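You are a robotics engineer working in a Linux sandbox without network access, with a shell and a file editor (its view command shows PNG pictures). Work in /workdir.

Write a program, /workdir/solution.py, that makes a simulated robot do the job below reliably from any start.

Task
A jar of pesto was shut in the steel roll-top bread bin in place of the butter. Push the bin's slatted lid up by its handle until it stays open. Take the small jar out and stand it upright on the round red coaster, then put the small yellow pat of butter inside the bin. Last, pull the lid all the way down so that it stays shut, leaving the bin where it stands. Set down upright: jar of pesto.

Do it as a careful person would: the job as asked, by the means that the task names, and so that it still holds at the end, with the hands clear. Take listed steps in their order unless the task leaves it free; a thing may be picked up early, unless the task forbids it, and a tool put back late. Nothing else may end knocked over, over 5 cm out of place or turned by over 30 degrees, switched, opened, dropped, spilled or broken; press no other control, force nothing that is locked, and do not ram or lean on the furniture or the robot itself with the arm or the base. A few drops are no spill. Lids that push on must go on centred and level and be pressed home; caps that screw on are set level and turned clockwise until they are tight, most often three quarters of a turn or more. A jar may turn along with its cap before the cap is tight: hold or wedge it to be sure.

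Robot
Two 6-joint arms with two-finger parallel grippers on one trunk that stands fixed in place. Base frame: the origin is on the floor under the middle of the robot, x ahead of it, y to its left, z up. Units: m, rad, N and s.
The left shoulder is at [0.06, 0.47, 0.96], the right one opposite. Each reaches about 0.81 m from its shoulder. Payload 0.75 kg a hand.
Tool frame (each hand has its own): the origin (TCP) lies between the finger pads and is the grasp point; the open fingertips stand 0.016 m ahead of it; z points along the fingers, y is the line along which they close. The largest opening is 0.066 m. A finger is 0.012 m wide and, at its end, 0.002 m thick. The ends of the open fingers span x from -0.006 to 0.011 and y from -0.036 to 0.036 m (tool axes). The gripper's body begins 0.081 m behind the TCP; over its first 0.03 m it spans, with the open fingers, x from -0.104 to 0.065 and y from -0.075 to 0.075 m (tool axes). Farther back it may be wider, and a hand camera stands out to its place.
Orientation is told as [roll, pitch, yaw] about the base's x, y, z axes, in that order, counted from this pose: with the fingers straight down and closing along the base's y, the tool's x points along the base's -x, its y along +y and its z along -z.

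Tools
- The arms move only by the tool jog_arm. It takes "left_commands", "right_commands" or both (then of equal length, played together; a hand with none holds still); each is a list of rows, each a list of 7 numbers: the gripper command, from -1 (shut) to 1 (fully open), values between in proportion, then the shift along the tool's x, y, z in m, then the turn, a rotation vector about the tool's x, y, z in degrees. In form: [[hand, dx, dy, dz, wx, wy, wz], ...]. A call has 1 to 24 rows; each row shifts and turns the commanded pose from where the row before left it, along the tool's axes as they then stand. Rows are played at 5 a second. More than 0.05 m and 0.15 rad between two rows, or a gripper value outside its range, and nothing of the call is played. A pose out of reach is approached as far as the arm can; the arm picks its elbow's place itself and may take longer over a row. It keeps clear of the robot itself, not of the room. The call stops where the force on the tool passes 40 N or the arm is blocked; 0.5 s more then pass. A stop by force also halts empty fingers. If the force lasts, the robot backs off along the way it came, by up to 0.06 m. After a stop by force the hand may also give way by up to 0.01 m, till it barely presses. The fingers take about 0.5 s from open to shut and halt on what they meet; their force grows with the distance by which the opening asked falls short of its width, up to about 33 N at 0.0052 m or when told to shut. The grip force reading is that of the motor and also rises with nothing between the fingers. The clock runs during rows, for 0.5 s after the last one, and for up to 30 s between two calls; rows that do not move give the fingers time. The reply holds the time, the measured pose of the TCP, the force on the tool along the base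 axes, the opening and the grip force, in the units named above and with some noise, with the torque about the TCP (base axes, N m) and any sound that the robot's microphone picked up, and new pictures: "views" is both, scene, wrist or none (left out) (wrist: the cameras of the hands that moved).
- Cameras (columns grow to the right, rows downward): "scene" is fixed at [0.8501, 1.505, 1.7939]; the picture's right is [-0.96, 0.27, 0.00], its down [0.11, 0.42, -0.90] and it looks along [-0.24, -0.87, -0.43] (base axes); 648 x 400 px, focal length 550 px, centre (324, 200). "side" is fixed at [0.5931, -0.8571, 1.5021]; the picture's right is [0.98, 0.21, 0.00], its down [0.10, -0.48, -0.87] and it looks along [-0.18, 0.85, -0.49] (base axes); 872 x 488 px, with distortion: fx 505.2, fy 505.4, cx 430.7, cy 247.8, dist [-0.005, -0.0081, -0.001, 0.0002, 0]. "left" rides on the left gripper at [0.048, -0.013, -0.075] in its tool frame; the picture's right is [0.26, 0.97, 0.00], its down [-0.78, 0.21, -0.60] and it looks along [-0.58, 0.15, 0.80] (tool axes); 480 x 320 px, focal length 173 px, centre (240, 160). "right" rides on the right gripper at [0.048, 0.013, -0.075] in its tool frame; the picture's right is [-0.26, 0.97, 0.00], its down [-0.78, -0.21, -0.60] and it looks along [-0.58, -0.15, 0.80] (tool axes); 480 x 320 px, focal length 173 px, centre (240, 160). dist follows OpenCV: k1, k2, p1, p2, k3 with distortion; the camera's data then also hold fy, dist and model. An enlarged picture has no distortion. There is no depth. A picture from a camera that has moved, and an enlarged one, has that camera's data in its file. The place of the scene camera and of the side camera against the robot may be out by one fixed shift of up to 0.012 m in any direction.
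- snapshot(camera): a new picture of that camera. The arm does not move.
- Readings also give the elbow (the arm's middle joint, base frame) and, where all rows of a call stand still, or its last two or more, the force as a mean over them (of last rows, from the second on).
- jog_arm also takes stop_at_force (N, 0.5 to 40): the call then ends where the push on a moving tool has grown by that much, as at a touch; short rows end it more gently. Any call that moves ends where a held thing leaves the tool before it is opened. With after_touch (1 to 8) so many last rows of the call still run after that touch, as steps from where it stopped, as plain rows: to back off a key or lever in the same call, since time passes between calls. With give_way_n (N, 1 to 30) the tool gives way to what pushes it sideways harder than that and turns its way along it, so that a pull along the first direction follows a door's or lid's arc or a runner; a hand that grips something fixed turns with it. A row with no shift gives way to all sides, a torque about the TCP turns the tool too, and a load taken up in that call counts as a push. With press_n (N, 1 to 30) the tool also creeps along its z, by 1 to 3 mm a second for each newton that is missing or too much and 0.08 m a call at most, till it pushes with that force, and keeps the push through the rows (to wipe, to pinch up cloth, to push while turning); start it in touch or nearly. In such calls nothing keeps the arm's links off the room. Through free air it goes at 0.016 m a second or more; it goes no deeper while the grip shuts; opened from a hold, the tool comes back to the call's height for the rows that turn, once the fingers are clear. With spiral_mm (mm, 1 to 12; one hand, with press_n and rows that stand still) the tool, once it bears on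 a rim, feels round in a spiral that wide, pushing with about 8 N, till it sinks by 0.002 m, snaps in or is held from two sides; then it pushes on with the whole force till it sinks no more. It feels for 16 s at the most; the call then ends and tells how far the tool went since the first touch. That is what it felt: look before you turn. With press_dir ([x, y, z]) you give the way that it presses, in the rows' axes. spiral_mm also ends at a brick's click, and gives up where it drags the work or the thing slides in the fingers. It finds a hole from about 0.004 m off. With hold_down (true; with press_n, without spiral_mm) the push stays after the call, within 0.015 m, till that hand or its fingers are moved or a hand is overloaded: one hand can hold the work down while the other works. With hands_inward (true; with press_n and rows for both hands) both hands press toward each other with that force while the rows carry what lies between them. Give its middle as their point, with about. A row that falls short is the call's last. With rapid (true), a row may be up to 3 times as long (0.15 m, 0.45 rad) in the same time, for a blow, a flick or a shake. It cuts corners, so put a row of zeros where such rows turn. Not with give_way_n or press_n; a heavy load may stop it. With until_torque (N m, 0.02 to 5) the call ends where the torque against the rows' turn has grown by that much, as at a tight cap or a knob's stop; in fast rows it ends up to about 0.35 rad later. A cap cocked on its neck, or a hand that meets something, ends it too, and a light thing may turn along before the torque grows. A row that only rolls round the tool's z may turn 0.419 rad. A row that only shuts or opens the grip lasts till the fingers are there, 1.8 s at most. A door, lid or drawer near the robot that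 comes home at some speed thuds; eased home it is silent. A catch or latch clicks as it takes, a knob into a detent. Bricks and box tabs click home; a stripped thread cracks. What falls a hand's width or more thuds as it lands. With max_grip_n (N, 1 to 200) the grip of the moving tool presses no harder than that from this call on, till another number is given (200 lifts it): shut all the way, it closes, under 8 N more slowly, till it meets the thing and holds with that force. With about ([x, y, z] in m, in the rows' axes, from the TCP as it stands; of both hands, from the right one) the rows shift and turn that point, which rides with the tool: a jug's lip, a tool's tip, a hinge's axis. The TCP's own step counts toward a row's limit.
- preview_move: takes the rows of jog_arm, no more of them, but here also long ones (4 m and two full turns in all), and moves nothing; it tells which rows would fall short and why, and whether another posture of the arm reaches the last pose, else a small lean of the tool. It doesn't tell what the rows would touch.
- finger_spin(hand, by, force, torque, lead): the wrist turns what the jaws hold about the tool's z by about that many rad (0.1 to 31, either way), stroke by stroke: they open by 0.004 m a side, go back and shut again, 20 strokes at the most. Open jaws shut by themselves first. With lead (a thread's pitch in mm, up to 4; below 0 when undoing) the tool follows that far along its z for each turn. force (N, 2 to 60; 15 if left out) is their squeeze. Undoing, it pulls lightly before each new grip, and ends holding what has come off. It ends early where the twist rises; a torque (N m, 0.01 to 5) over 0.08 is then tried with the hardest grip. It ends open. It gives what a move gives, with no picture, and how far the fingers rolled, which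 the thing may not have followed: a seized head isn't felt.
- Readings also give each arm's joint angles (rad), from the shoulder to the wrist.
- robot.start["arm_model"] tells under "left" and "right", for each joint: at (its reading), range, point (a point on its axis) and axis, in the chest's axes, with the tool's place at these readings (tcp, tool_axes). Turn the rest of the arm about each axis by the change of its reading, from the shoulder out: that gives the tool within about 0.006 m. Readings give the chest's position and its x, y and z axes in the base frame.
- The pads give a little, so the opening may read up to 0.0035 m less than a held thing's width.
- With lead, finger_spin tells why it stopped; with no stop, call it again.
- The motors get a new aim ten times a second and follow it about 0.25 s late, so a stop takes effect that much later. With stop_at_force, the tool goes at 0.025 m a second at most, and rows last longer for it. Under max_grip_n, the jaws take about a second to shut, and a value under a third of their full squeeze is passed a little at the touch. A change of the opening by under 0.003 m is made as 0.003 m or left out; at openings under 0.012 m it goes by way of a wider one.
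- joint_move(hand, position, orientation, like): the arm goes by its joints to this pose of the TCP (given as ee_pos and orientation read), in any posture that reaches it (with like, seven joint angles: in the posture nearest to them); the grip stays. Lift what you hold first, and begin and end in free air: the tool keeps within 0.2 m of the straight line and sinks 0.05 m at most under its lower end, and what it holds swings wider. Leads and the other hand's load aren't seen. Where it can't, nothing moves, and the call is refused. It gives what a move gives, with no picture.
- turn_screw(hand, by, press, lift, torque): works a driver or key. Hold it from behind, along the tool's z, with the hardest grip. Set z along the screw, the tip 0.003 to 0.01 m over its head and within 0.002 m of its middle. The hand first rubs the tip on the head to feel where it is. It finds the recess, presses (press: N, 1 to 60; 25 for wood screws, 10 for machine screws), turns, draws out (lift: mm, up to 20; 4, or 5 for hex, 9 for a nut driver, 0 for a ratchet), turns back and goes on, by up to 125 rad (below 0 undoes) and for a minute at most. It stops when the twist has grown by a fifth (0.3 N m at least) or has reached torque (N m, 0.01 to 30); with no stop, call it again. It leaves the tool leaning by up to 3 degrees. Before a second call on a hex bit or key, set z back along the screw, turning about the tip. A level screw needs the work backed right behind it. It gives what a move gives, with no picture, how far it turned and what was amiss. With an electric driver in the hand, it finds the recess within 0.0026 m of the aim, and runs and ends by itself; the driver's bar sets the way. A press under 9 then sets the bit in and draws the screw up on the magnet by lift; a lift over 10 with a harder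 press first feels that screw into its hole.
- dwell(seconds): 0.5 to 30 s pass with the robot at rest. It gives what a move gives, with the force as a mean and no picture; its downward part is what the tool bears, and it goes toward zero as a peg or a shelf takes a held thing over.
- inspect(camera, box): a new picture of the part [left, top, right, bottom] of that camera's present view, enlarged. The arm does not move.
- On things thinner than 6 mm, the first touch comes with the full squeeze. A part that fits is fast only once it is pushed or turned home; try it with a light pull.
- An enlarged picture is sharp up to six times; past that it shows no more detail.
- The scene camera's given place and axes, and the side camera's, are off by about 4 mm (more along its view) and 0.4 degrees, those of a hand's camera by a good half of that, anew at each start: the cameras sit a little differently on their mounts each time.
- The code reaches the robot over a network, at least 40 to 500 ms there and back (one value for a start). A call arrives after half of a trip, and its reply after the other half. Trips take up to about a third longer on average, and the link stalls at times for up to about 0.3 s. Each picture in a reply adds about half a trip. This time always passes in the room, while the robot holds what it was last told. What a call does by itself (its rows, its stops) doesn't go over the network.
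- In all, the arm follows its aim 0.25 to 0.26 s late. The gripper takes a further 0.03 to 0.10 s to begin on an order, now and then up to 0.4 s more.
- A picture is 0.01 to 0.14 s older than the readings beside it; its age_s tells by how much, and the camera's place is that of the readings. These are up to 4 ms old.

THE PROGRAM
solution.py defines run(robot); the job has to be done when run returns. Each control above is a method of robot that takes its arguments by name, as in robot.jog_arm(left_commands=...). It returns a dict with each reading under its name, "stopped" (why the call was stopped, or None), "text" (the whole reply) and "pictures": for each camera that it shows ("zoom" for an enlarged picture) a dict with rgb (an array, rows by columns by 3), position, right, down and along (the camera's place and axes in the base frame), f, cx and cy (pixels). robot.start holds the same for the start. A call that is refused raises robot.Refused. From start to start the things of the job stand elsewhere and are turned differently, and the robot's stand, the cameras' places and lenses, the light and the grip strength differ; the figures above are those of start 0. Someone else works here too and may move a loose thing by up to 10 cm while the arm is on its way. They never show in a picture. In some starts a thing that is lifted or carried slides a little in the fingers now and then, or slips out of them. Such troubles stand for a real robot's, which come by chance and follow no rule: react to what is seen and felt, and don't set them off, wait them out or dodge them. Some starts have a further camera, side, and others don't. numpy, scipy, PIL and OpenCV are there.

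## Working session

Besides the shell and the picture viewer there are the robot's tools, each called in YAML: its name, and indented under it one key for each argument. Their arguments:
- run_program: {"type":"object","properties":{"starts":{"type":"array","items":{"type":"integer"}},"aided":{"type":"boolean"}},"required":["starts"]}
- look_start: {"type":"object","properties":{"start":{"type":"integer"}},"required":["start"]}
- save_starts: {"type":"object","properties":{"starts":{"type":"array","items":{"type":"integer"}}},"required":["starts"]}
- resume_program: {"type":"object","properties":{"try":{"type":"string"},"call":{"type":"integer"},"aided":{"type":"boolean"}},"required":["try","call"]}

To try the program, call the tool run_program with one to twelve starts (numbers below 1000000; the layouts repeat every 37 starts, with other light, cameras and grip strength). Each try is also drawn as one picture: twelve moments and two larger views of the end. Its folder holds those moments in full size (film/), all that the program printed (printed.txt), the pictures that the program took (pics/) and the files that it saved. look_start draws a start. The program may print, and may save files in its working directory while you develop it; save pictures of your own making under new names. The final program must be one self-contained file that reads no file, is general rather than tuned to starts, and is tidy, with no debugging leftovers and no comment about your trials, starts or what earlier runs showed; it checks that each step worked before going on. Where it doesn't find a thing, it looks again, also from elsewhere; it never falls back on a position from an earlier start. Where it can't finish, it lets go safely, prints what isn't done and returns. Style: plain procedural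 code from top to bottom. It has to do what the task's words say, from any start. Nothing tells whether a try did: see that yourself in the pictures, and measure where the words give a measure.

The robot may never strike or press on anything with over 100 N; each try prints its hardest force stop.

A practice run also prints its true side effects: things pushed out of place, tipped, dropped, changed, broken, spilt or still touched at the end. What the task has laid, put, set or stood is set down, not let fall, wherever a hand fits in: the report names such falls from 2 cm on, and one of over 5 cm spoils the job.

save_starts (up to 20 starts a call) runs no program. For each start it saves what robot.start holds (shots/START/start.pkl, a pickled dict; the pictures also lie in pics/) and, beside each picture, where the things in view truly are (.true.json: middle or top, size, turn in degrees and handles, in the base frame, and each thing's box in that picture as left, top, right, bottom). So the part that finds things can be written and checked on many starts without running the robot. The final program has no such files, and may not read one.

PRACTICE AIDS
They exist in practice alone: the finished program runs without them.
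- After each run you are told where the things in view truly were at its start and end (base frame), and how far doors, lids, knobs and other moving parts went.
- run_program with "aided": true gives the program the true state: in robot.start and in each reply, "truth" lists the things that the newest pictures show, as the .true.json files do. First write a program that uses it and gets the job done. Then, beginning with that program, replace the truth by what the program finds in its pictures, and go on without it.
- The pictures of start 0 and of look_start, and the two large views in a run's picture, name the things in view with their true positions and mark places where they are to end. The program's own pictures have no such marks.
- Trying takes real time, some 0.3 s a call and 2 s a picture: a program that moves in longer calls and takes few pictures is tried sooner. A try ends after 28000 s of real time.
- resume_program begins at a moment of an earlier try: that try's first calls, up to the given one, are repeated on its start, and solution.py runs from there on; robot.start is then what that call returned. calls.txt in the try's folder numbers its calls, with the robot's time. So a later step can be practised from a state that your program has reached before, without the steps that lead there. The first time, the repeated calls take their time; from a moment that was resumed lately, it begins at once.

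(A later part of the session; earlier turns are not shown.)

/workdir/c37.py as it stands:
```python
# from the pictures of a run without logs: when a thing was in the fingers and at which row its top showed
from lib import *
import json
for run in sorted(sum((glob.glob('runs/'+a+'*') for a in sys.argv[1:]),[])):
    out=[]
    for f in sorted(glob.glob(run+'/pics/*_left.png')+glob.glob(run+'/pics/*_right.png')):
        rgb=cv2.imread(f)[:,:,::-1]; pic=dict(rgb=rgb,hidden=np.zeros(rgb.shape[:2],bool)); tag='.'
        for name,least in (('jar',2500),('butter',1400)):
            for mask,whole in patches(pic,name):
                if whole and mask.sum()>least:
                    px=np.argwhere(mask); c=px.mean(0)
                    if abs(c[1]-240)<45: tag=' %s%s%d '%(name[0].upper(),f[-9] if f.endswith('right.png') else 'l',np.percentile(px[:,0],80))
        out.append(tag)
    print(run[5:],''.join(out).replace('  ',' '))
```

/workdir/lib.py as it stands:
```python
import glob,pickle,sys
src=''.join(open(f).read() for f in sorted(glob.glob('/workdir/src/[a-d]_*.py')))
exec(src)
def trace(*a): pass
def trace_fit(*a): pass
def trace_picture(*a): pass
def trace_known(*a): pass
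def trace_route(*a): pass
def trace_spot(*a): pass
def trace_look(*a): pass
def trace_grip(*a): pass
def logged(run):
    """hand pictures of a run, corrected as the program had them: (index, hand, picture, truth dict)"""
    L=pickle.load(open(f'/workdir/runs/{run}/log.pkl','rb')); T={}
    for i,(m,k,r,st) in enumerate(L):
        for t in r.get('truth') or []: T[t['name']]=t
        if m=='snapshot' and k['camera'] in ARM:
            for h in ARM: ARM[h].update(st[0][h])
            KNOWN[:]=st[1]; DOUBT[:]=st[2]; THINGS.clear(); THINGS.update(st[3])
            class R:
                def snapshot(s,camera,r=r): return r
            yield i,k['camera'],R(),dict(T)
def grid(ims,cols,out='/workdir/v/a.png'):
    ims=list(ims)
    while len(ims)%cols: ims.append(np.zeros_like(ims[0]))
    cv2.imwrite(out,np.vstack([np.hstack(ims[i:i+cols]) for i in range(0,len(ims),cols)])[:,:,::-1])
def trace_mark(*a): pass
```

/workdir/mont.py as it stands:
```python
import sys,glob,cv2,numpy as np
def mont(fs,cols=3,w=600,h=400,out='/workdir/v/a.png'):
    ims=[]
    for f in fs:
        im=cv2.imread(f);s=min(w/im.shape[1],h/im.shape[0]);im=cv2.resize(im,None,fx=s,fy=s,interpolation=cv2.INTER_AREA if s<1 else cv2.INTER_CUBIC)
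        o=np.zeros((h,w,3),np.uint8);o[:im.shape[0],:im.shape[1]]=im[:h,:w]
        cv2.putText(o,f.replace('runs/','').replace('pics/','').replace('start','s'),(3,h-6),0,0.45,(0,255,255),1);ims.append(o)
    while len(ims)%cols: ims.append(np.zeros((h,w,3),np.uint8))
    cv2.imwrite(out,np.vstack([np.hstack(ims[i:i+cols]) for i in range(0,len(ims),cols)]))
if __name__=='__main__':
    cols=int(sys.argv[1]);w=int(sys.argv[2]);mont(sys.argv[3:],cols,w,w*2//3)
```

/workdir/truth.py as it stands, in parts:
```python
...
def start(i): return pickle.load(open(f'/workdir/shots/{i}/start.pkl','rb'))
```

View /workdir/v/a.png

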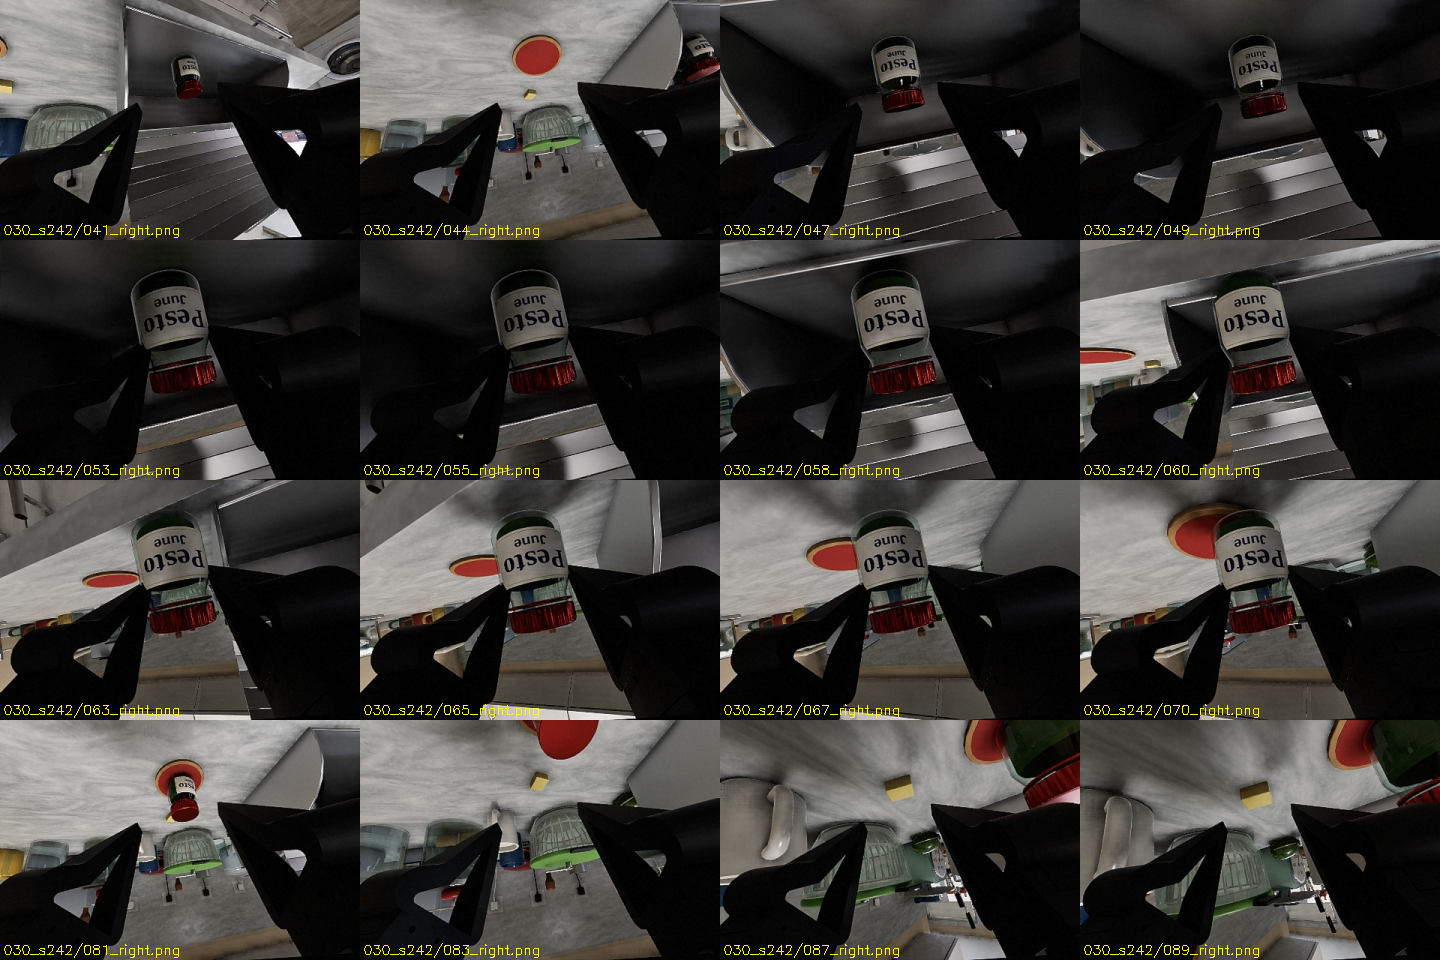

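```bash
cd /workdir && python3 - <<'E'
import glob
from mont import mont
a=sorted(glob.glob('runs/030_start244/pics/*_left.png')+glob.glob('runs/030_start244/pics/*_right.png'))
b=sorted(glob.glob('runs/031_start249/pics/*_left.png')+glob.glob('runs/031_start249/pics/*_right.png'))
mont([a[i] for i in (14,20,22,23,24,26,29,30)]+[b[i] for i in (14,20,22,23,24,26,29,30)],4,360,240)
E
sed -n 55,75p runs/030_start244/calls.txt | tr '\n' ';'; echo; sed -n 52,72p runs/031_start249/calls.txt | tr '\n' ';'
```

```text
55 126.2 s jog_arm;56 127.5 s jog_arm;57 128.7 s jog_arm;58 130.1 s jog_arm;59 131.6 s jog_arm;60 133.1 s jog_arm;61 135.3 s jog_arm;62 138.1 s jog_arm;63 138.2 s snapshot;64 142.6 s jog_arm;65 142.8 s snapshot;66 146.1 s jog_arm;67 146.2 s snapshot;68 148.4 s jog_arm;69 148.6 s snapshot;70 151.1 s jog_arm;71 153.4 s jog_arm;72 153.5 s snapshot;73 154.9 s jog_arm;74 155.0 s snapshot;75 157.5 s jog_arm;
52 114.6 s snapshot;53 116.4 s jog_arm;54 116.5 s snapshot;55 117.7 s jog_arm;56 118.9 s jog_arm;57 120.3 s jog_arm;58 121.8 s jog_arm;59 124.1 s jog_arm;60 126.3 s jog_arm;61 129.6 s jog_arm;62 129.7 s snapshot;63 133.6 s jog_arm;64 133.8 s snapshot;65 137.6 s jog_arm;66 137.7 s snapshot;67 139.5 s jog_arm;68 139.6 s snapshot;69 142.1 s jog_arm;70 144.3 s jog_arm;71 144.4 s snapshot;72 145.8 s jog_arm;
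```

View /workdir/v/a.png

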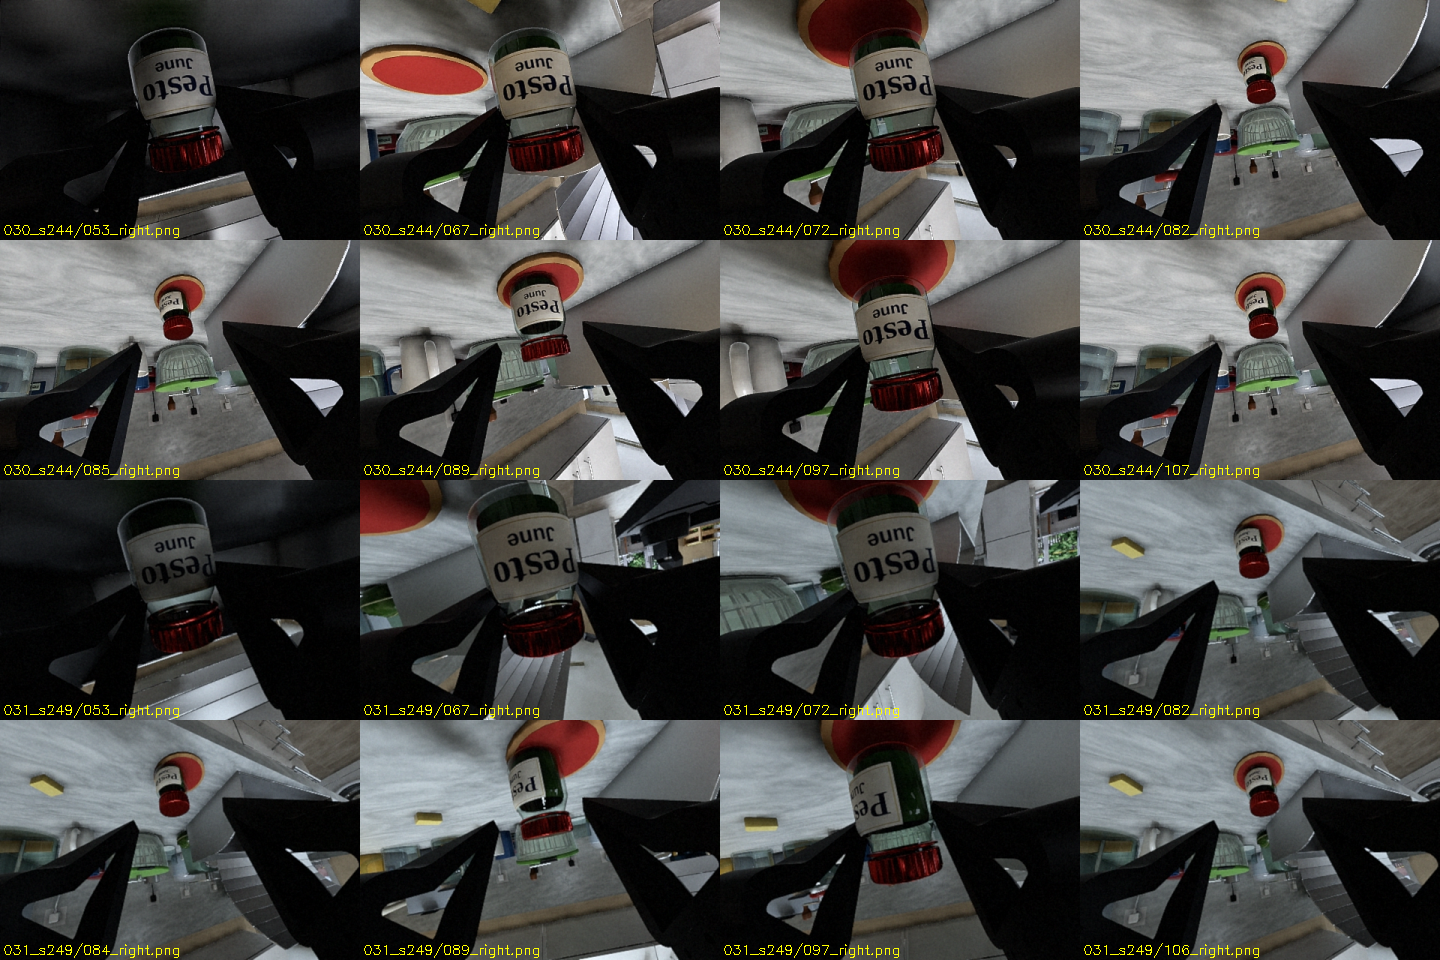

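run_program:
  starts: [258,259,260,261,262,263,264,265,266,267,268,269]

```text
start 258: the program ran to its end; ended at 282 s after 152 calls; force stops 0; side effects: none; picture: runs/032_start258/film.png
truly, at the start (base frame, m): bread bin lid middle [0.523, 0.1, 0.992], turned to -0.0 degrees (shut 0.0, open 105.0); jar of pesto middle [0.56, 0.03, 0.951], turned -90.0 degrees; cork coaster middle [0.561, -0.231, 0.912], turned 142.0 degrees; butter pat middle [0.665, -0.222, 0.917], turned -172.0 degrees
truly, at the end (base frame, m): bread bin lid middle [0.524, 0.099, 0.992], turned to -0.0 degrees (shut 0.0, open 105.0); jar of pesto middle [0.559, -0.239, 0.95], turned -52.0 degrees; cork coaster middle [0.561, -0.231, 0.912], turned 142.0 degrees; butter pat middle [0.551, 0.047, 0.923], turned -152.0 degrees
truly, parts that move: bread bin lid turns from 0 (shut) to 105 (open) degrees: -0 at the start, -0 to 103.2 on the way, -0 at the end; nut cracker lever turns from 0 (shut) to 80 (open) degrees: -0 at the start, -0 to -0 on the way, -0 at the end; baking top drawer slides from 0 (shut) to 377 (open) mm: 0 at the start, 0 to 0 on the way, 0 at the end; spring scale pan slides from -2 (shut) to 22 (open) mm: -0 at the start, -0 to -0 on the way, -0 at the end; nut cracker ram slides from 0 (shut) to 35 (open) mm: -0 at the start, -0 to -0 on the way, -0 at the end; baking second drawer slides from 0 (shut) to 377 (open) mm: 0 at the start, 0 to 0 on the way, 0 at the end; salad spinner crank turns from 0 (shut) to 360 (open) degrees: -0 at the start, -0 to -0 on the way, -0 at the end; salad spinner lid turns from 0 (shut) to 100 (open) degrees: -0 at the start, -0 to -0 on the way, -0 at the end
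Done: the jar stands on the coaster, the butter is in the bin and the lid is shut.

start 259: the program ran to its end; ended at 276 s after 126 calls; force stops 0; side effects: none; picture: runs/032_start259/film.png
truly, at the start (base frame, m): bread bin lid middle [0.523, 0.1, 0.992], turned to -0.0 degrees (shut 0.0, open 105.0); jar of pesto middle [0.56, 0.03, 0.951], turned -90.0 degrees; cork coaster middle [0.694, -0.229, 0.912], turned 158.0 degrees; butter pat middle [0.692, -0.325, 0.917], turned 23.0 degrees
truly, at the end (base frame, m): bread bin lid middle [0.523, 0.099, 0.992], turned to -0.0 degrees (shut 0.0, open 105.0); jar of pesto middle [0.687, -0.228, 0.95], turned -108.0 degrees; cork coaster middle [0.694, -0.229, 0.912], turned 158.0 degrees; butter pat middle [0.552, 0.052, 0.923], turned 28.0 degrees
truly, parts that move: bread bin lid turns from 0 (shut) to 105 (open) degrees: -0 at the start, -0 to 102.9 on the way, -0 at the end; spring scale needle turns from 0 (shut) to 320 (open) degrees: -0 at the start, -0 to -0 on the way, -0 at the end; nut cracker lever turns from 0 (shut) to 80 (open) degrees: -0 at the start, -0 to -0 on the way, -0 at the end; spring scale pan slides from -2 (shut) to 22 (open) mm: -0 at the start, -0 to -0 on the way, -0 at the end; baking top drawer slides from 0 (shut) to 377 (open) mm: 0 at the start, 0 to 0 on the way, 0 at the end; nut cracker ram slides from 0 (shut) to 35 (open) mm: -0 at the start, -0 to -0 on the way, -0 at the end; baking second drawer slides from 0 (shut) to 377 (open) mm: 0 at the start, 0 to 0 on the way, 0 at the end; salad spinner lid turns from 0 (shut) to 100 (open) degrees: -0 at the start, -0 to -0 on the way, -0 at the end
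Done: the jar stands on the coaster, the butter is in the bin and the lid is shut.

start 260: the program ran to its end; ended at 324 s after 143 calls; force stops 0; side effects: none; picture: runs/032_start260/film.png
truly, at the start (base frame, m): bread bin lid middle [0.523, 0.2, 0.992], turned to -0.0 degrees (shut 0.0, open 105.0); jar of pesto middle [0.56, 0.13, 0.951], turned -90.0 degrees; cork coaster middle [0.536, -0.072, 0.912], turned -37.0 degrees; butter pat middle [0.654, -0.32, 0.917], turned -58.0 degrees; pasta roller gap dial middle [0.602, -0.661, 0.985], turned to 0.0 degrees (shut 0.0, open 120.0)
truly, at the end (base frame, m): bread bin lid middle [0.522, 0.2, 0.992], turned to -0.0 degrees (shut 0.0, open 105.0); jar of pesto middle [0.536, -0.071, 0.95], turned -104.0 degrees; cork coaster middle [0.536, -0.072, 0.912], turned -37.0 degrees; butter pat middle [0.555, 0.147, 0.923], turned -20.0 degrees; pasta roller gap dial middle [0.602, -0.661, 0.985], turned to 0.0 degrees (shut 0.0, open 120.0)
truly, parts that move: bread bin lid turns from 0 (shut) to 105 (open) degrees: -0 at the start, -0 to 103.4 on the way, -0 at the end; pasta roller gap dial turns from 0 (shut) to 120 (open) degrees: 0 at the start, 0 to 0 on the way, 0 at the end; baking top drawer slides from 0 (shut) to 377 (open) mm: 0 at the start, 0 to 0 on the way, 0 at the end; spring scale pan slides from -2 (shut) to 22 (open) mm: -0 at the start, -0 to -0 on the way, -0 at the end; nut cracker ram slides from 0 (shut) to 35 (open) mm: -0 at the start, -0 to -0 on the way, -0 at the end; baking second drawer slides from 0 (shut) to 377 (open) mm: 0 at the start, 0 to 0 on the way, 0 at the end; nut cracker lever turns from 0 (shut) to 80 (open) degrees: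 -0 at the start, -0 to -0 on the way, -0 at the end; salad spinner crank turns from 0 (shut) to 360 (open) degrees: -0 at the start, -0 to -0 on the way, -0 at the end
Done: the jar stands on the coaster, the butter is in the bin and the lid is shut.

start 261: the program ran to its end; ended at 315 s after 141 calls; force stops 0; side effects: none; picture: runs/032_start261/film.png
truly, at the start (base frame, m): bread bin lid middle [0.523, 0.15, 0.992], turned to -0.0 degrees (shut 0.0, open 105.0); jar of pesto middle [0.56, 0.08, 0.951], turned -90.0 degrees; cork coaster middle [0.637, -0.154, 0.912], turned -110.0 degrees; butter pat middle [0.543, -0.2, 0.917], turned -26.0 degrees; pasta roller gap dial middle [0.602, -0.711, 0.985], turned to 0.0 degrees (shut 0.0, open 120.0)
truly, at the end (base frame, m): bread bin lid middle [0.524, 0.149, 0.992], turned to -0.0 degrees (shut 0.0, open 105.0); jar of pesto middle [0.635, -0.151, 0.95], turned -69.0 degrees; cork coaster middle [0.637, -0.154, 0.912], turned -110.0 degrees; butter pat middle [0.534, 0.053, 0.923], turned -74.0 degrees; pasta roller gap dial middle [0.602, -0.711, 0.985], turned to 0.0 degrees (shut 0.0, open 120.0)
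truly, parts that move: bread bin lid turns from 0 (shut) to 105 (open) degrees: -0 at the start, -0 to 102.3 on the way, -0 at the end; pasta roller gap dial turns from 0 (shut) to 120 (open) degrees: 0 at the start, 0 to 0 on the way, 0 at the end; nut cracker lever turns from 0 (shut) to 80 (open) degrees: -0 at the start, -0 to -0 on the way, -0 at the end; spring scale pan slides from -2 (shut) to 22 (open) mm: -0 at the start, -0 to -0 on the way, -0 at the end; baking top drawer slides from 0 (shut) to 377 (open) mm: 0 at the start, 0 to 0 on the way, 0 at the end; nut cracker ram slides from 0 (shut) to 35 (open) mm: -0 at the start, -0 to -0 on the way, -0 at the end; baking second drawer slides from 0 (shut) to 377 (open) mm: 0 at the start, 0 to 0 on the way, 0 at the end; salad spinner crank turns from 0 (shut) to 360 (open) degrees: -0 at the start, -0 to -0 on the way, -0 at the end
Done: the jar stands on the coaster, the butter is in the bin and the lid is shut.

start 262: the program ran to its end; ended at 325 s after 140 calls; force stops 0; side effects: none; picture: runs/032_start262/film.png
truly, at the start (base frame, m): bread bin lid middle [0.523, 0.2, 0.992], turned to -0.0 degrees (shut 0.0, open 105.0); cork coaster middle [0.529, -0.125, 0.912], turned 36.0 degrees; butter pat middle [0.679, -0.253, 0.917], turned -17.0 degrees; pasta roller gap dial middle [0.602, -0.661, 0.985], turned to 0.0 degrees (shut 0.0, open 120.0)
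truly, at the end (base frame, m): bread bin lid middle [0.524, 0.199, 0.992], turned to -0.0 degrees (shut 0.0, open 105.0); jar of pesto middle [0.527, -0.12, 0.95], turned -118.0 degrees; cork coaster middle [0.529, -0.125, 0.912], turned 36.0 degrees; butter pat middle [0.555, 0.134, 0.923], turned 62.0 degrees; pasta roller gap dial middle [0.602, -0.661, 0.985], turned to 0.0 degrees (shut 0.0, open 120.0)
truly, parts that move: bread bin lid turns from 0 (shut) to 105 (open) degrees: -0 at the start, -0 to 103.6 on the way, -0 at the end; pasta roller gap dial turns from 0 (shut) to 120 (open) degrees: 0 at the start, 0 to 0 on the way, 0 at the end; spring scale needle turns from 0 (shut) to 320 (open) degrees: -0 at the start, -0 to -0 on the way, -0 at the end; baking top drawer slides from 0 (shut) to 377 (open) mm: 0 at the start, 0 to 0 on the way, 0 at the end; spring scale pan slides from -2 (shut) to 22 (open) mm: -0 at the start, -0 to -0 on the way, -0 at the end; nut cracker ram slides from 0 (shut) to 35 (open) mm: -0 at the start, -0 to -0 on the way, -0 at the end; baking second drawer slides from 0 (shut) to 377 (open) mm: 0 at the start, 0 to 0 on the way, 0 at the end; nut cracker lever turns from 0 (shut) to 80 (open) degrees: -0 at the start, -0 to -0 on the way, -0 at the end
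Done: the jar stands on the coaster, the butter is in the bin and the lid is shut.

start 263: the program ran to its end; ended at 237 s after 117 calls; force stops 0; side effects: none; picture: runs/032_start263/film.png
truly, at the start (base frame, m): bread bin lid middle [0.473, 0.05, 0.992], turned to -0.0 degrees (shut 0.0, open 105.0); jar of pesto middle [0.51, -0.02, 0.951], turned -90.0 degrees; cork coaster middle [0.643, -0.206, 0.912], turned -75.0 degrees; butter pat middle [0.545, -0.289, 0.917], turned -65.0 degrees
truly, at the end (base frame, m): bread bin lid middle [0.474, 0.048, 0.992], turned to 0.1 degrees (shut 0.0, open 105.0); jar of pesto middle [0.641, -0.211, 0.95], turned -57.0 degrees; cork coaster middle [0.643, -0.206, 0.912], turned -75.0 degrees; butter pat middle [0.496, 0.012, 0.923], turned -48.0 degrees
truly, parts that move: bread bin lid turns from 0 (shut) to 105 (open) degrees: -0 at the start, -0 to 102.8 on the way, 0.1 at the end; nut cracker lever turns from 0 (shut) to 80 (open) degrees: -0 at the start, -0 to -0 on the way, -0 at the end; spring scale pan slides from -2 (shut) to 22 (open) mm: -0 at the start, -0 to -0 on the way, -0 at the end; baking top drawer slides from 0 (shut) to 377 (open) mm: 0 at the start, 0 to 0 on the way, 0 at the end; nut cracker ram slides from 0 (shut) to 35 (open) mm: -0 at the start, -0 to -0 on the way, -0 at the end; baking second drawer slides from 0 (shut) to 377 (open) mm: 0 at the start, 0 to 0 on the way, 0 at the end; salad spinner lid turns from 0 (shut) to 100 (open) degrees: -0 at the start, -0 to -0 on the way, -0 at the end; salad spinner basket turns from 0 (shut) to 360 (open) degrees: 0 at the start, 0 to 0 on the way, 0 at the end
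Done: the jar stands on the coaster, the butter is in the bin and the lid is shut.

start 264: the program ran to its end; ended at 203 s after 95 calls; force stops 0; side effects: pesto jar01 broken; pesto jar01 was dropped, not set down; picture: runs/032_start264/film.png
truly, at the start (base frame, m): bread bin lid middle [0.523, 0.15, 0.992], turned to -0.0 degrees (shut 0.0, open 105.0); jar of pesto middle [0.56, 0.08, 0.951], turned -90.0 degrees; cork coaster middle [0.527, -0.154, 0.912], turned -33.0 degrees; butter pat middle [0.631, -0.35, 0.917], turned -77.0 degrees; pasta roller gap dial middle [0.602, -0.711, 0.985], turned to 0.0 degrees (shut 0.0, open 120.0)
truly, at the end (base frame, m): bread bin lid middle [0.576, 0.149, 1.138], turned to 102.2 degrees (shut 0.0, open 105.0); jar of pesto middle [9.765, -356.0, -60.032], turned -50.0 degrees; cork coaster middle [0.527, -0.154, 0.912], turned -33.0 degrees; butter pat middle [0.631, -0.35, 0.917], turned -77.0 degrees; bread bin top [0.605, 0.149, 0.916], turned -90.0 degrees; pasta roller gap dial middle [0.602, -0.711, 0.985], turned to 0.0 degrees (shut 0.0, open 120.0)
truly, parts that move: bread bin lid turns from 0 (shut) to 105 (open) degrees: -0 at the start, -0 to 102.3 on the way, 102.2 at the end; pasta roller gap dial turns from 0 (shut) to 120 (open) degrees: 0 at the start, 0 to 0 on the way, 0 at the end; spring scale needle turns from 0 (shut) to 320 (open) degrees: -0 at the start, -0 to -0 on the way, -0 at the end; nut cracker lever turns from 0 (shut) to 80 (open) degrees: -0 at the start, -0 to -0 on the way, -0 at the end; baking top drawer slides from 0 (shut) to 377 (open) mm: 0 at the start, 0 to 0 on the way, 0 at the end; spring scale pan slides from -2 (shut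) to 22 (open) mm: -0 at the start, -0 to -0 on the way, -0 at the end; nut cracker ram slides from 0 (shut) to 35 (open) mm: -0 at the start, -0 to -0 on the way, -0 at the end; baking second drawer slides from 0 (shut) to 377 (open) mm: 0 at the start, 0 to 0 on the way, 0 at the end
The jar isn't on the coaster, the butter isn't in the bin and the lid is open.

start 265: the program ran to its end; ended at 261 s after 122 calls; force stops 0; side effects: none; picture: runs/032_start265/film.png
truly, at the start (base frame, m): bread bin lid middle [0.45, 0.038, 0.992], turned to -0.0 degrees (shut 0.0, open 105.0); cork coaster middle [0.506, -0.341, 0.912], turned -63.0 degrees; butter pat middle [0.452, -0.445, 0.917], turned 47.0 degrees
truly, at the end (base frame, m): bread bin lid middle [0.45, 0.038, 0.992], turned to -0.0 degrees (shut 0.0, open 105.0); jar of pesto middle [0.501, -0.339, 0.95], turned -117.0 degrees; cork coaster middle [0.508, -0.341, 0.912], turned -63.0 degrees; butter pat middle [0.467, -0.013, 0.923], turned 23.0 degrees
truly, parts that move: bread bin lid turns from 0 (shut) to 105 (open) degrees: -0 at the start, -0 to 104 on the way, -0 at the end; baking top drawer slides from 0 (shut) to 377 (open) mm: 0 at the start, 0 to 0 on the way, 0 at the end; spring scale pan slides from -2 (shut) to 22 (open) mm: -0 at the start, -0 to -0 on the way, -0 at the end; nut cracker lever turns from 0 (shut) to 80 (open) degrees: -0 at the start, -0 to -0 on the way, -0 at the end; nut cracker ram slides from 0 (shut) to 35 (open) mm: -0 at the start, -0 to -0 on the way, -0 at the end; salad spinner crank turns from 0 (shut) to 360 (open) degrees: -0 at the start, -0 to -0 on the way, -0 at the end; salad spinner lid turns from 0 (shut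) to 100 (open) degrees: -0 at the start, -0 to -0 on the way, -0 at the end; butter churn lid turns from 0 (shut) to 115 (open) degrees: -0 at the start, -0 to -0 on the way, -0 at the end
Done: the jar stands on the coaster, the butter is in the bin and the lid is shut.

start 266: the program ran to its end; ended at 243 s after 122 calls; force stops 0; side effects: none; picture: runs/032_start266/film.png
truly, at the start (base frame, m): bread bin lid middle [0.473, 0.05, 0.992], turned to -0.0 degrees (shut 0.0, open 105.0); jar of pesto middle [0.51, -0.02, 0.951], turned -90.0 degrees; cork coaster middle [0.643, -0.258, 0.912], turned 107.0 degrees; butter pat middle [0.533, -0.419, 0.917], turned 177.0 degrees; bread bin top [0.555, 0.05, 0.916], turned -90.0 degrees
truly, at the end (base frame, m): bread bin lid middle [0.472, 0.052, 0.992], turned to -0.0 degrees (shut 0.0, open 105.0); jar of pesto middle [0.639, -0.26, 0.95], turned -106.0 degrees; cork coaster middle [0.643, -0.259, 0.912], turned 107.0 degrees; butter pat middle [0.508, 0.002, 0.923], turned -152.0 degrees; bread bin top [0.553, 0.051, 0.916], turned -90.0 degrees
truly, parts that move: bread bin lid turns from 0 (shut) to 105 (open) degrees: -0 at the start, -0 to 102.9 on the way, -0 at the end; spring scale pan slides from -2 (shut) to 22 (open) mm: -0 at the start, -0 to -0 on the way, -0 at the end; nut cracker lever turns from 0 (shut) to 80 (open) degrees: -0 at the start, -0 to -0 on the way, -0 at the end; baking top drawer slides from 0 (shut) to 377 (open) mm: 0 at the start, 0 to 0 on the way, 0 at the end; nut cracker ram slides from 0 (shut) to 35 (open) mm: -0 at the start, -0 to -0 on the way, -0 at the end; baking second drawer slides from 0 (shut) to 377 (open)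 mm: 0 at the start, 0 to 0 on the way, 0 at the end; salad spinner lid turns from 0 (shut) to 100 (open) degrees: -0 at the start, -0 to -0 on the way, -0 at the end; salad spinner crank turns from 0 (shut) to 360 (open) degrees: -0 at the start, -0 to -0 on the way, -0 at the end
Done: the jar stands on the coaster, the butter is in the bin and the lid is shut.

start 267: the program ran to its end; ended at 421 s after 173 calls; force stops 0; side effects: none; picture: runs/032_start267/film.png
truly, at the start (base frame, m): bread bin lid middle [0.503, 0.158, 0.992], turned to -0.0 degrees (shut 0.0, open 105.0); jar of pesto middle [0.528, 0.083, 0.951], turned -100.0 degrees; cork coaster middle [0.62, -0.123, 0.912], turned -6.0 degrees; butter pat middle [0.512, -0.346, 0.917], turned 46.0 degrees
truly, at the end (base frame, m): bread bin lid middle [0.503, 0.157, 0.992], turned to -0.0 degrees (shut 0.0, open 105.0); jar of pesto middle [0.622, -0.133, 0.95], turned -73.0 degrees; cork coaster middle [0.62, -0.123, 0.912], turned -6.0 degrees; butter pat middle [0.496, 0.054, 0.923], turned 97.0 degrees
truly, parts that move: bread bin lid turns from 0 (shut) to 105 (open) degrees: -0 at the start, -0 to 103.7 on the way, -0 at the end; nut cracker lever turns from 0 (shut) to 80 (open) degrees: -0 at the start, -0 to -0 on the way, -0 at the end; baking top drawer slides from 0 (shut) to 377 (open) mm: 0 at the start, 0 to 0 on the way, 0 at the end; nut cracker ram slides from 0 (shut) to 35 (open) mm: -0 at the start, -0 to -0 on the way, -0 at the end; baking second drawer slides from 0 (shut) to 377 (open) mm: 0 at the start, 0 to 0 on the way, 0 at the end; spring scale pan slides from -2 (shut) to 22 (open) mm: -0 at the start, -0 to -0 on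 the way, -0 at the end; salad spinner lid turns from 0 (shut) to 100 (open) degrees: -0 at the start, -0 to -0 on the way, -0 at the end; salad spinner crank turns from 0 (shut) to 360 (open) degrees: -0 at the start, -0 to -0 on the way, -0 at the end
Done: the jar stands on the coaster, the butter is in the bin and the lid is shut.

start 268: the program ran to its end; ended at 300 s after 127 calls; force stops 0; side effects: none; picture: runs/032_start268/film.png
truly, at the start (base frame, m): bread bin lid middle [0.45, 0.165, 0.992], turned to -0.0 degrees (shut 0.0, open 105.0); cork coaster middle [0.529, -0.141, 0.912], turned 122.0 degrees; butter pat middle [0.528, -0.383, 0.917], turned 93.0 degrees; pasta roller gap dial middle [0.552, -0.711, 0.985], turned to 0.0 degrees (shut 0.0, open 120.0)
truly, at the end (base frame, m): bread bin lid middle [0.45, 0.162, 0.992], turned to -0.0 degrees (shut 0.0, open 105.0); jar of pesto middle [0.53, -0.145, 0.95], turned -46.0 degrees; cork coaster middle [0.529, -0.141, 0.912], turned 122.0 degrees; butter pat middle [0.466, 0.112, 0.923], turned 128.0 degrees; bread bin middle [0.533, 0.166, 0.973], turned -88.0 degrees
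truly, parts that move: bread bin lid turns from 0 (shut) to 105 (open) degrees: -0 at the start, -0 to 101.3 on the way, -0 at the end; pasta roller gap dial turns from 0 (shut) to 120 (open) degrees: 0 at the start, 0 to 0 on the way, 0 at the end; baking top drawer slides from 0 (shut) to 377 (open) mm: 0 at the start, 0 to 0 on the way, 0 at the end; spring scale pan slides from -2 (shut) to 22 (open) mm: -0 at the start, -0 to -0 on the way, -0 at the end; baking second drawer slides from 0 (shut) to 377 (open) mm: 0 at the start, 0 to 0 on the way, 0 at the end; nut cracker lever turns from 0 (shut) to 80 (open) degrees: -0 at the start, -0 to -0 on the way, -0 at the end; nut cracker ram slides from 0 (shut) to 35 (open) mm: -0 at the start, -0 to -0 on the way, -0 at the end; salad spinner lid turns from 0 (shut) to 100 (open) degrees: -0 at the start, -0 to -0 on the way, -0 at the end
Done: the jar stands on the coaster, the butter is in the bin and the lid is shut.

start 269: the program ran to its end; ended at 302 s after 154 calls; force stops 0; side effects: none; picture: runs/032_start269/film.png
truly, at the start (base frame, m): bread bin lid middle [0.473, 0.05, 0.992], turned to -0.0 degrees (shut 0.0, open 105.0); jar of pesto middle [0.51, -0.02, 0.951], turned -90.0 degrees; cork coaster middle [0.572, -0.217, 0.912], turned -59.0 degrees; butter pat middle [0.45, -0.269, 0.917], turned 58.0 degrees; bread bin top [0.555, 0.05, 0.916], turned -90.0 degrees
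truly, at the end (base frame, m): bread bin lid middle [0.474, 0.049, 0.992], turned to -0.0 degrees (shut 0.0, open 105.0); jar of pesto middle [0.573, -0.218, 0.95], turned -24.0 degrees; cork coaster middle [0.573, -0.216, 0.912], turned -59.0 degrees; butter pat middle [0.496, -0.009, 0.923], turned 21.0 degrees; bread bin top [0.556, 0.049, 0.916], turned -90.0 degrees
truly, parts that move: bread bin lid turns from 0 (shut) to 105 (open) degrees: -0 at the start, -0 to 102.3 on the way, -0 at the end; nut cracker lever turns from 0 (shut) to 80 (open) degrees: -0 at the start, -0 to -0 on the way, -0 at the end; baking top drawer slides from 0 (shut) to 377 (open) mm: 0 at the start, 0 to 0 on the way, 0 at the end; spring scale pan slides from -2 (shut) to 22 (open) mm: -0 at the start, -0 to -0 on the way, -0 at the end; nut cracker ram slides from 0 (shut) to 35 (open) mm: -0 at the start, -0 to -0 on the way, -0 at the end; baking second drawer slides from 0 (shut) to 377 (open) mm: 0 at the start, 0 to 0 on the way, 0 at the end; salad spinner lid turns from 0 (shut) to 100 (open) degrees: -0 at the start, -0 to -0 on the way, -0 at the end; salad spinner basket turns from 0 (shut) to 360 (open) degrees: 0 at the start, 0 to 0 on the way, 0 at the end
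Done: the jar stands on the coaster, the butter is in the bin and the lid is shut.
```

```bash
cd /workdir; OMP_NUM_THREADS=1 python3 c37.py 032; sed -n 28,70p runs/032_start264/calls.txt | tr '\n' ';'; python3 - <<'E'
import glob,json
from mont import mont
a=sorted(glob.glob('runs/032_start264/pics/*_left.png')+glob.glob('runs/032_start264/pics/*_right.png'))
print()
for f in a[8:26]: print(f[-14:],json.load(open(f[:-3]+'json'))['position'])
mont(a[10:26],4,360,240)
E
```

```text
032_start258 ..... Bl312 . Bl309 ..... Br133 Br133 Br134 Br134 Br134 Br134 Br134 ..... Jr214 Jr213 Jr213 Jr212 Jr211 Jr211 Jr211 .... Br128 Br128 Br128 Br128 Br128 Br128 Br131 Br129 Br130 Br128 Br128 .. Bl310 Bl308 
032_start259 .................. Jr211 Jr212 Jr212 Jr212 Jr211 Jr212 .... Br130 Br130 Br130 Br130 Br132 Br130 Br129 Br130 Br130 Br130 Br130 ....
032_start260 .............. Jl205 Jl205 .. Jl203 Jl203 .... Br130 Br132 Br122 Br122 Br122 Br122 Br122 Br123 Br123 ... Bl126 Bl126 Bl131 Bl131 ....
032_start261 ............... Jl202 Jl202 Jl203 Jl203 .... Jr208 . Jr206 Jr206 Jr205 Jr205 Jr206 Jr207 .... Br139 Br138 Br138 Br138 Br138 Br139 Br138 ....
032_start262 .................. Jl207 Jl205 ..... Br134 Br134 Br135 Br136 Br136 Br134 Br135 Br136 Br135 ... Bl134 Bl141 Bl140 ....
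032_start263 .............. Jr200 Jr200 Jr201 Jr201 Jr200 Jr200 Jr200 Jr200 Jr200 .... Br139 Br139 Br139 Br138 Br139 Br139 Br140 Br64 ....
032_start264 ............. Jl192 Jl191 Jl191 .... Jr210 Jr211 Jr210 .............
032_start265 .............. Jr196 Jr197 Jr197 Jr197 Jr197 Jr197 Jr198 Jr198 Jr198 .... Br134 Br134 Br144 Br134 Br134 Br134 Br134 Br135 Br134 Br134 ....
032_start266 ............... Jr205 Jr205 Jr205 Jr205 Jr204 Jr205 Jr205 Jr206 Jr194 .... Br137 Br137 Br137 Br136 Br137 Br137 Br137 Br138 Br138 Br133 ....
032_start267 .... Br302 ........ Jl203 Jl204 Jl203 ...... Jl202 Jl202 Jl202 Jl202 ..... Jr210 Jr210 Jr210 Br140 Br136 Jr209 Jr209 Jr209 . Br313 .. Br137 Br137 Br139 Br139 Br259 Br258 Br254 Br140 Br140 Br138 ....
032_start268 .............. Jr220 Jr219 Jr218 Jr217 Jr217 Jr217 Jr217 Jr218 Jr219 .... Br139 Br138 Br139 Br139 Br139 Br139 Br139 Br140 Br139 Br140 Br139 Br139 Br139 ....
032_start269 .............. Jr209 Jr208 Jr210 . Jr178 .... Jr205 Jr205 Jr204 Jr204 ... Jr191 Jr191 .... Br128 Br130 ... Br138 Br138 Br138 Br139 Br139 Br138 Br52 ....
28 73.9 s jog_arm;29 74.0 s snapshot;30 88.9 s jog_arm;31 95.3 s jog_arm;32 95.4 s snapshot;33 97.2 s jog_arm;34 97.3 s snapshot;35 99.6 s jog_arm;36 101.7 s jog_arm;37 101.8 s snapshot;38 103.0 s jog_arm;39 103.1 s snapshot;40 105.4 s jog_arm;41 105.5 s snapshot;42 107.1 s jog_arm;43 108.3 s jog_arm;44 109.5 s jog_arm;45 110.6 s jog_arm;46 111.8 s jog_arm;47 113.2 s jog_arm;48 115.3 s jog_arm;49 117.5 s jog_arm;50 117.6 s snapshot;51 125.9 s jog_arm;52 131.2 s jog_arm;53 131.2 s snapshot;54 137.7 s jog_arm;55 137.8 s snapshot;56 139.4 s jog_arm;57 139.5 s snapshot;58 141.8 s jog_arm;59 143.9 s jog_arm;60 144.0 s snapshot;61 145.2 s jog_arm;62 145.3 s snapshot;63 150.1 s jog_arm;64 150.2 s snapshot;65 152.5 s jog_arm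;66 153.3 s joint_move;67 153.3 s snapshot;68 155.0 s jog_arm;69 157.2 s jog_arm;70 161.4 s jog_arm;
/034_right.png [0.3275, -0.0035, 1.1035]
/036_right.png [0.3482, -0.2319, 1.1385]
/039_right.png [0.3961, -0.0688, 1.0657]
s/044_left.png [0.4193, 0.1074, 1.0109]
s/046_left.png [0.4344, 0.1018, 1.001]
s/050_left.png [0.4702, 0.0947, 0.9732]
s/052_left.png [0.4706, 0.0938, 0.9797]
s/054_left.png [0.4499, 0.0856, 0.9817]
s/065_left.png [0.3678, 0.1843, 1.09]
/069_right.png [0.3681, -0.2518, 1.0868]
/072_right.png [0.3939, 0.0037, 0.9883]
/074_right.png [0.4128, 0.0126, 0.9813]
/077_right.png [0.4439, 0.0287, 0.959]
/080_right.png [0.4409, 0.0294, 0.9626]
/082_right.png [0.4268, -0.0126, 0.9776]
/086_right.png [0.4092, -0.0669, 0.9874]
/091_right.png [0.3472, -0.1343, 1.0873]
/093_right.png [0.2831, -0.1011, 1.1667]
```

View /workdir/v/a.png

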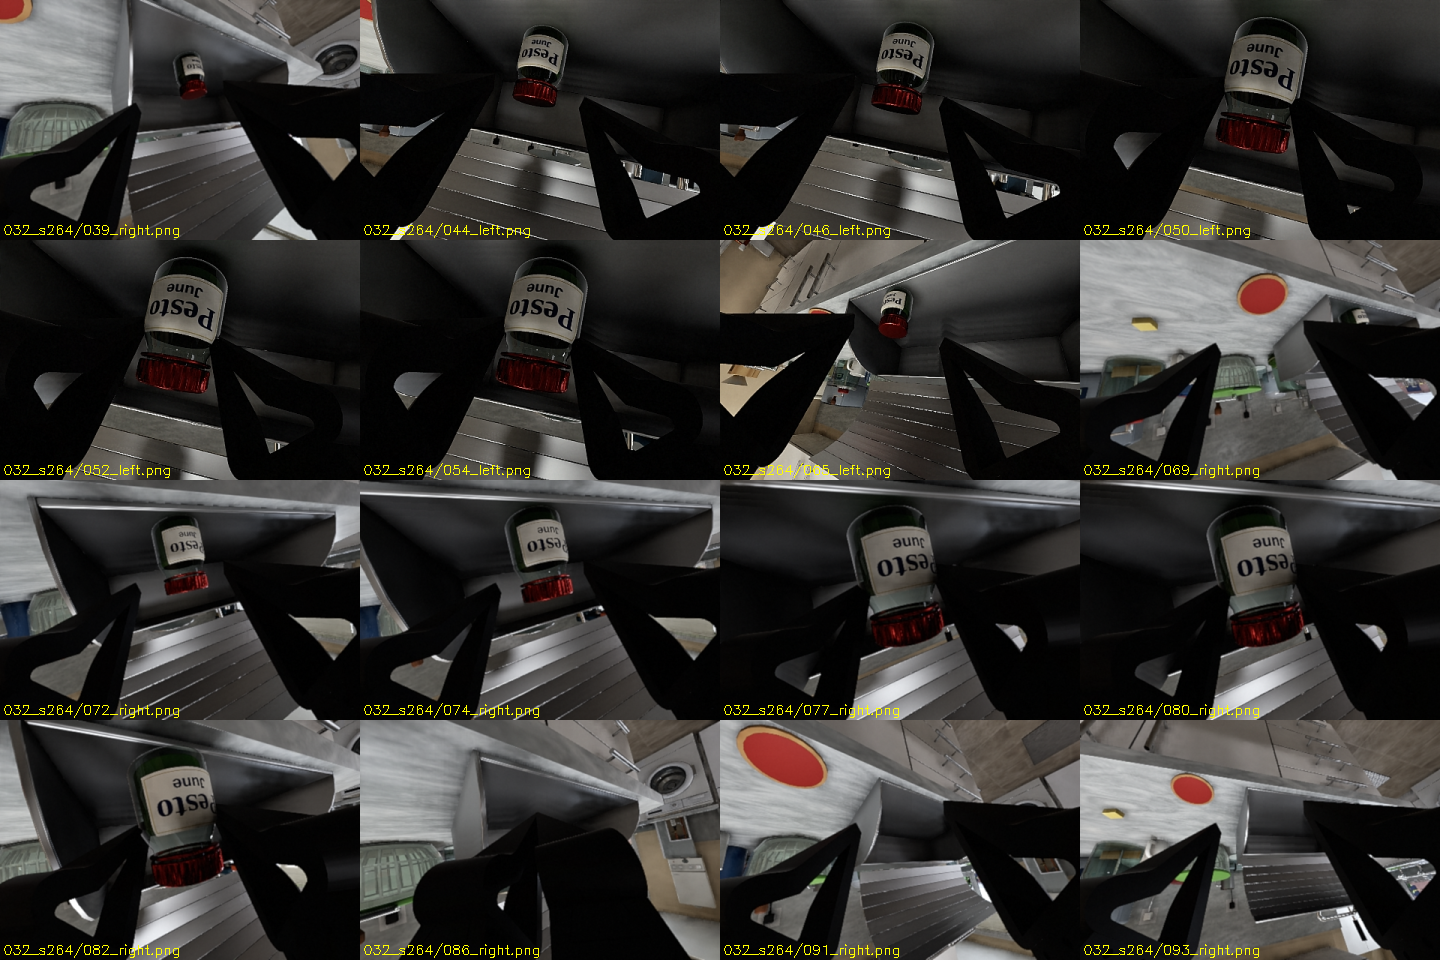

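```bash
cd /workdir && cmp solution.py old/final_v2.py && cat > solution.py <<'E'
import cv2
def run(robot):
    print(robot.start["text"])
    for c in ("scene", "side", "right"):
        try:
            r = robot.snapshot(camera=c)
            print(c, [(t["name"], t.get("centre")) for t in r.get("truth") or [] if "jar" in t["name"] or "bin" in t["name"]])
        except Exception as e:
            print(c, e)
E
```

```text
(no output)
```

resume_program:
  try: "032_start264"
  call: 65
  aided: true

```text
start 264: the program ran to its end; ended at 153 s after 3 calls; force stops 0; side effects: pesto jar01 broken; pesto jar01 was dropped, not set down; picture: runs/033_start264/film.png
truly, at the start (base frame, m): bread bin lid middle [0.523, 0.15, 0.992], turned to -0.0 degrees (shut 0.0, open 105.0); jar of pesto middle [0.56, 0.08, 0.951], turned -90.0 degrees; cork coaster middle [0.527, -0.154, 0.912], turned -33.0 degrees; butter pat middle [0.631, -0.35, 0.917], turned -77.0 degrees; pasta roller gap dial middle [0.602, -0.711, 0.985], turned to 0.0 degrees (shut 0.0, open 120.0)
truly, at the end (base frame, m): bread bin lid middle [0.575, 0.149, 1.138], turned to 102.2 degrees (shut 0.0, open 105.0); jar of pesto middle [9.765, -356.0, -60.032], turned -50.0 degrees; cork coaster middle [0.527, -0.154, 0.912], turned -33.0 degrees; butter pat middle [0.631, -0.35, 0.917], turned -77.0 degrees; bread bin top [0.605, 0.149, 0.916], turned -90.0 degrees; bread bin middle [0.606, 0.149, 0.973], turned -90.0 degrees; lettuce heart middle [0.787, 0.01, 0.935], turned -91.0 degrees; spring scale needle middle [0.8, 0.14, 0.969], turned to -0.0 degrees (shut 0.0, open 320.0); spring scale middle [0.858, 0.13, 0.985], turned -90.0 degrees; walnut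 middle [0.802, 0.234, 0.923], turned -37.0 degrees; spring scale pan middle [0.86, 0.13, 1.089], slid to -0.0 (shut -0.002, open 0.022); salad spinner basket middle [0.875, -0.15, 0.955], turned to 0.0 degrees (shut 0.0, open 360.0); salad spinner middle [0.875, -0.15, 0.968], turned -90.0 degrees; salad spinner lid middle [0.873, -0.15, 1.033], turned to -0.0 degrees (shut 0.0, open 100.0); cream jug middle [0.793, -0.312, 0.953], turned 180.0 degrees
truly, parts that move: bread bin lid turns from 0 (shut) to 105 (open) degrees: -0 at the start, -0 to 102.3 on the way, 102.2 at the end; pasta roller gap dial turns from 0 (shut) to 120 (open) degrees: 0 at the start, 0 to 0 on the way, 0 at the end; spring scale needle turns from 0 (shut) to 320 (open) degrees: -0 at the start, -0 to -0 on the way, -0 at the end; nut cracker lever turns from 0 (shut) to 80 (open) degrees: -0 at the start, -0 to -0 on the way, -0 at the end; baking top drawer slides from 0 (shut) to 377 (open) mm: 0 at the start, 0 to 0 on the way, 0 at the end; spring scale pan slides from -2 (shut) to 22 (open) mm: -0 at the start, -0 to -0 on the way, -0 at the end; nut cracker ram slides from 0 (shut) to 35 (open) mm: -0 at the start, -0 to -0 on the way, -0 at the end; baking second drawer slides from 0 (shut) to 377 (open) mm: 0 at the start, 0 to 0 on the way, 0 at the end
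time_s: 152.5
left_ee_pos: [0.3005, 0.4705, 1.159]
left_orientation: [-0.01, 0.004, -0.085]
left_wrist_force: [0.6, 1.1, 0.2]
left_ft_torque: [0.08, 0.0, 0.0]
left_opening: 0.0658
left_grasp_force: 0.0
left_joint angles: [-0.012, -0.337, 0.0, 1.581, 0.01, 1.902, -0.096]
left_elbow: [0.0171, 0.4691, 1.263]
right_ee_pos: [0.4787, -0.0121, 0.9731]
right_orientation: [0.044, -0.843, 0.778]
right_wrist_force: [-4.2, -4.7, -2.1]
right_ft_torque: [0.21, -0.3, -0.03]
right_opening: 0.0
right_grasp_force: 25.8
right_joint angles: [0.829, 0.463, 0.0, 1.435, 0.014, 0.403, 0.019]
right_elbow: [0.186, -0.3318, 1.2019]
right joints allow a turn about the tool's z of: [2.967, -2.967]
chest position: [-0.0001, 0.0001, 0.9602]
chest axes: [[1.0, 0.0, 0.0], [0.0, 1.0, 0.0], [0.0, 0.0, 1.0]]
heard: crash
stopped in row 7 (right hand): the held thing left the tool; the commanded pose is now the measured one
scene [('bread bin lid', [0.575, 0.149, 1.138]), ('jar of pesto', [9.765, -356.0, -60.032]), ('bread bin', None), ('bread bin', [0.606, 0.149, 0.973])]
side [('bread bin lid', [0.575, 0.149, 1.138]), ('jar of pesto', [9.765, -356.0, -60.032]), ('bread bin', None), ('bread bin', [0.606, 0.149, 0.973])]
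right [('bread bin lid', [0.575, 0.149, 1.138]), ('jar of pesto', [9.765, -356.0, -60.032]), ('bread bin', None), ('bread bin', [0.606, 0.149, 0.973])]
```

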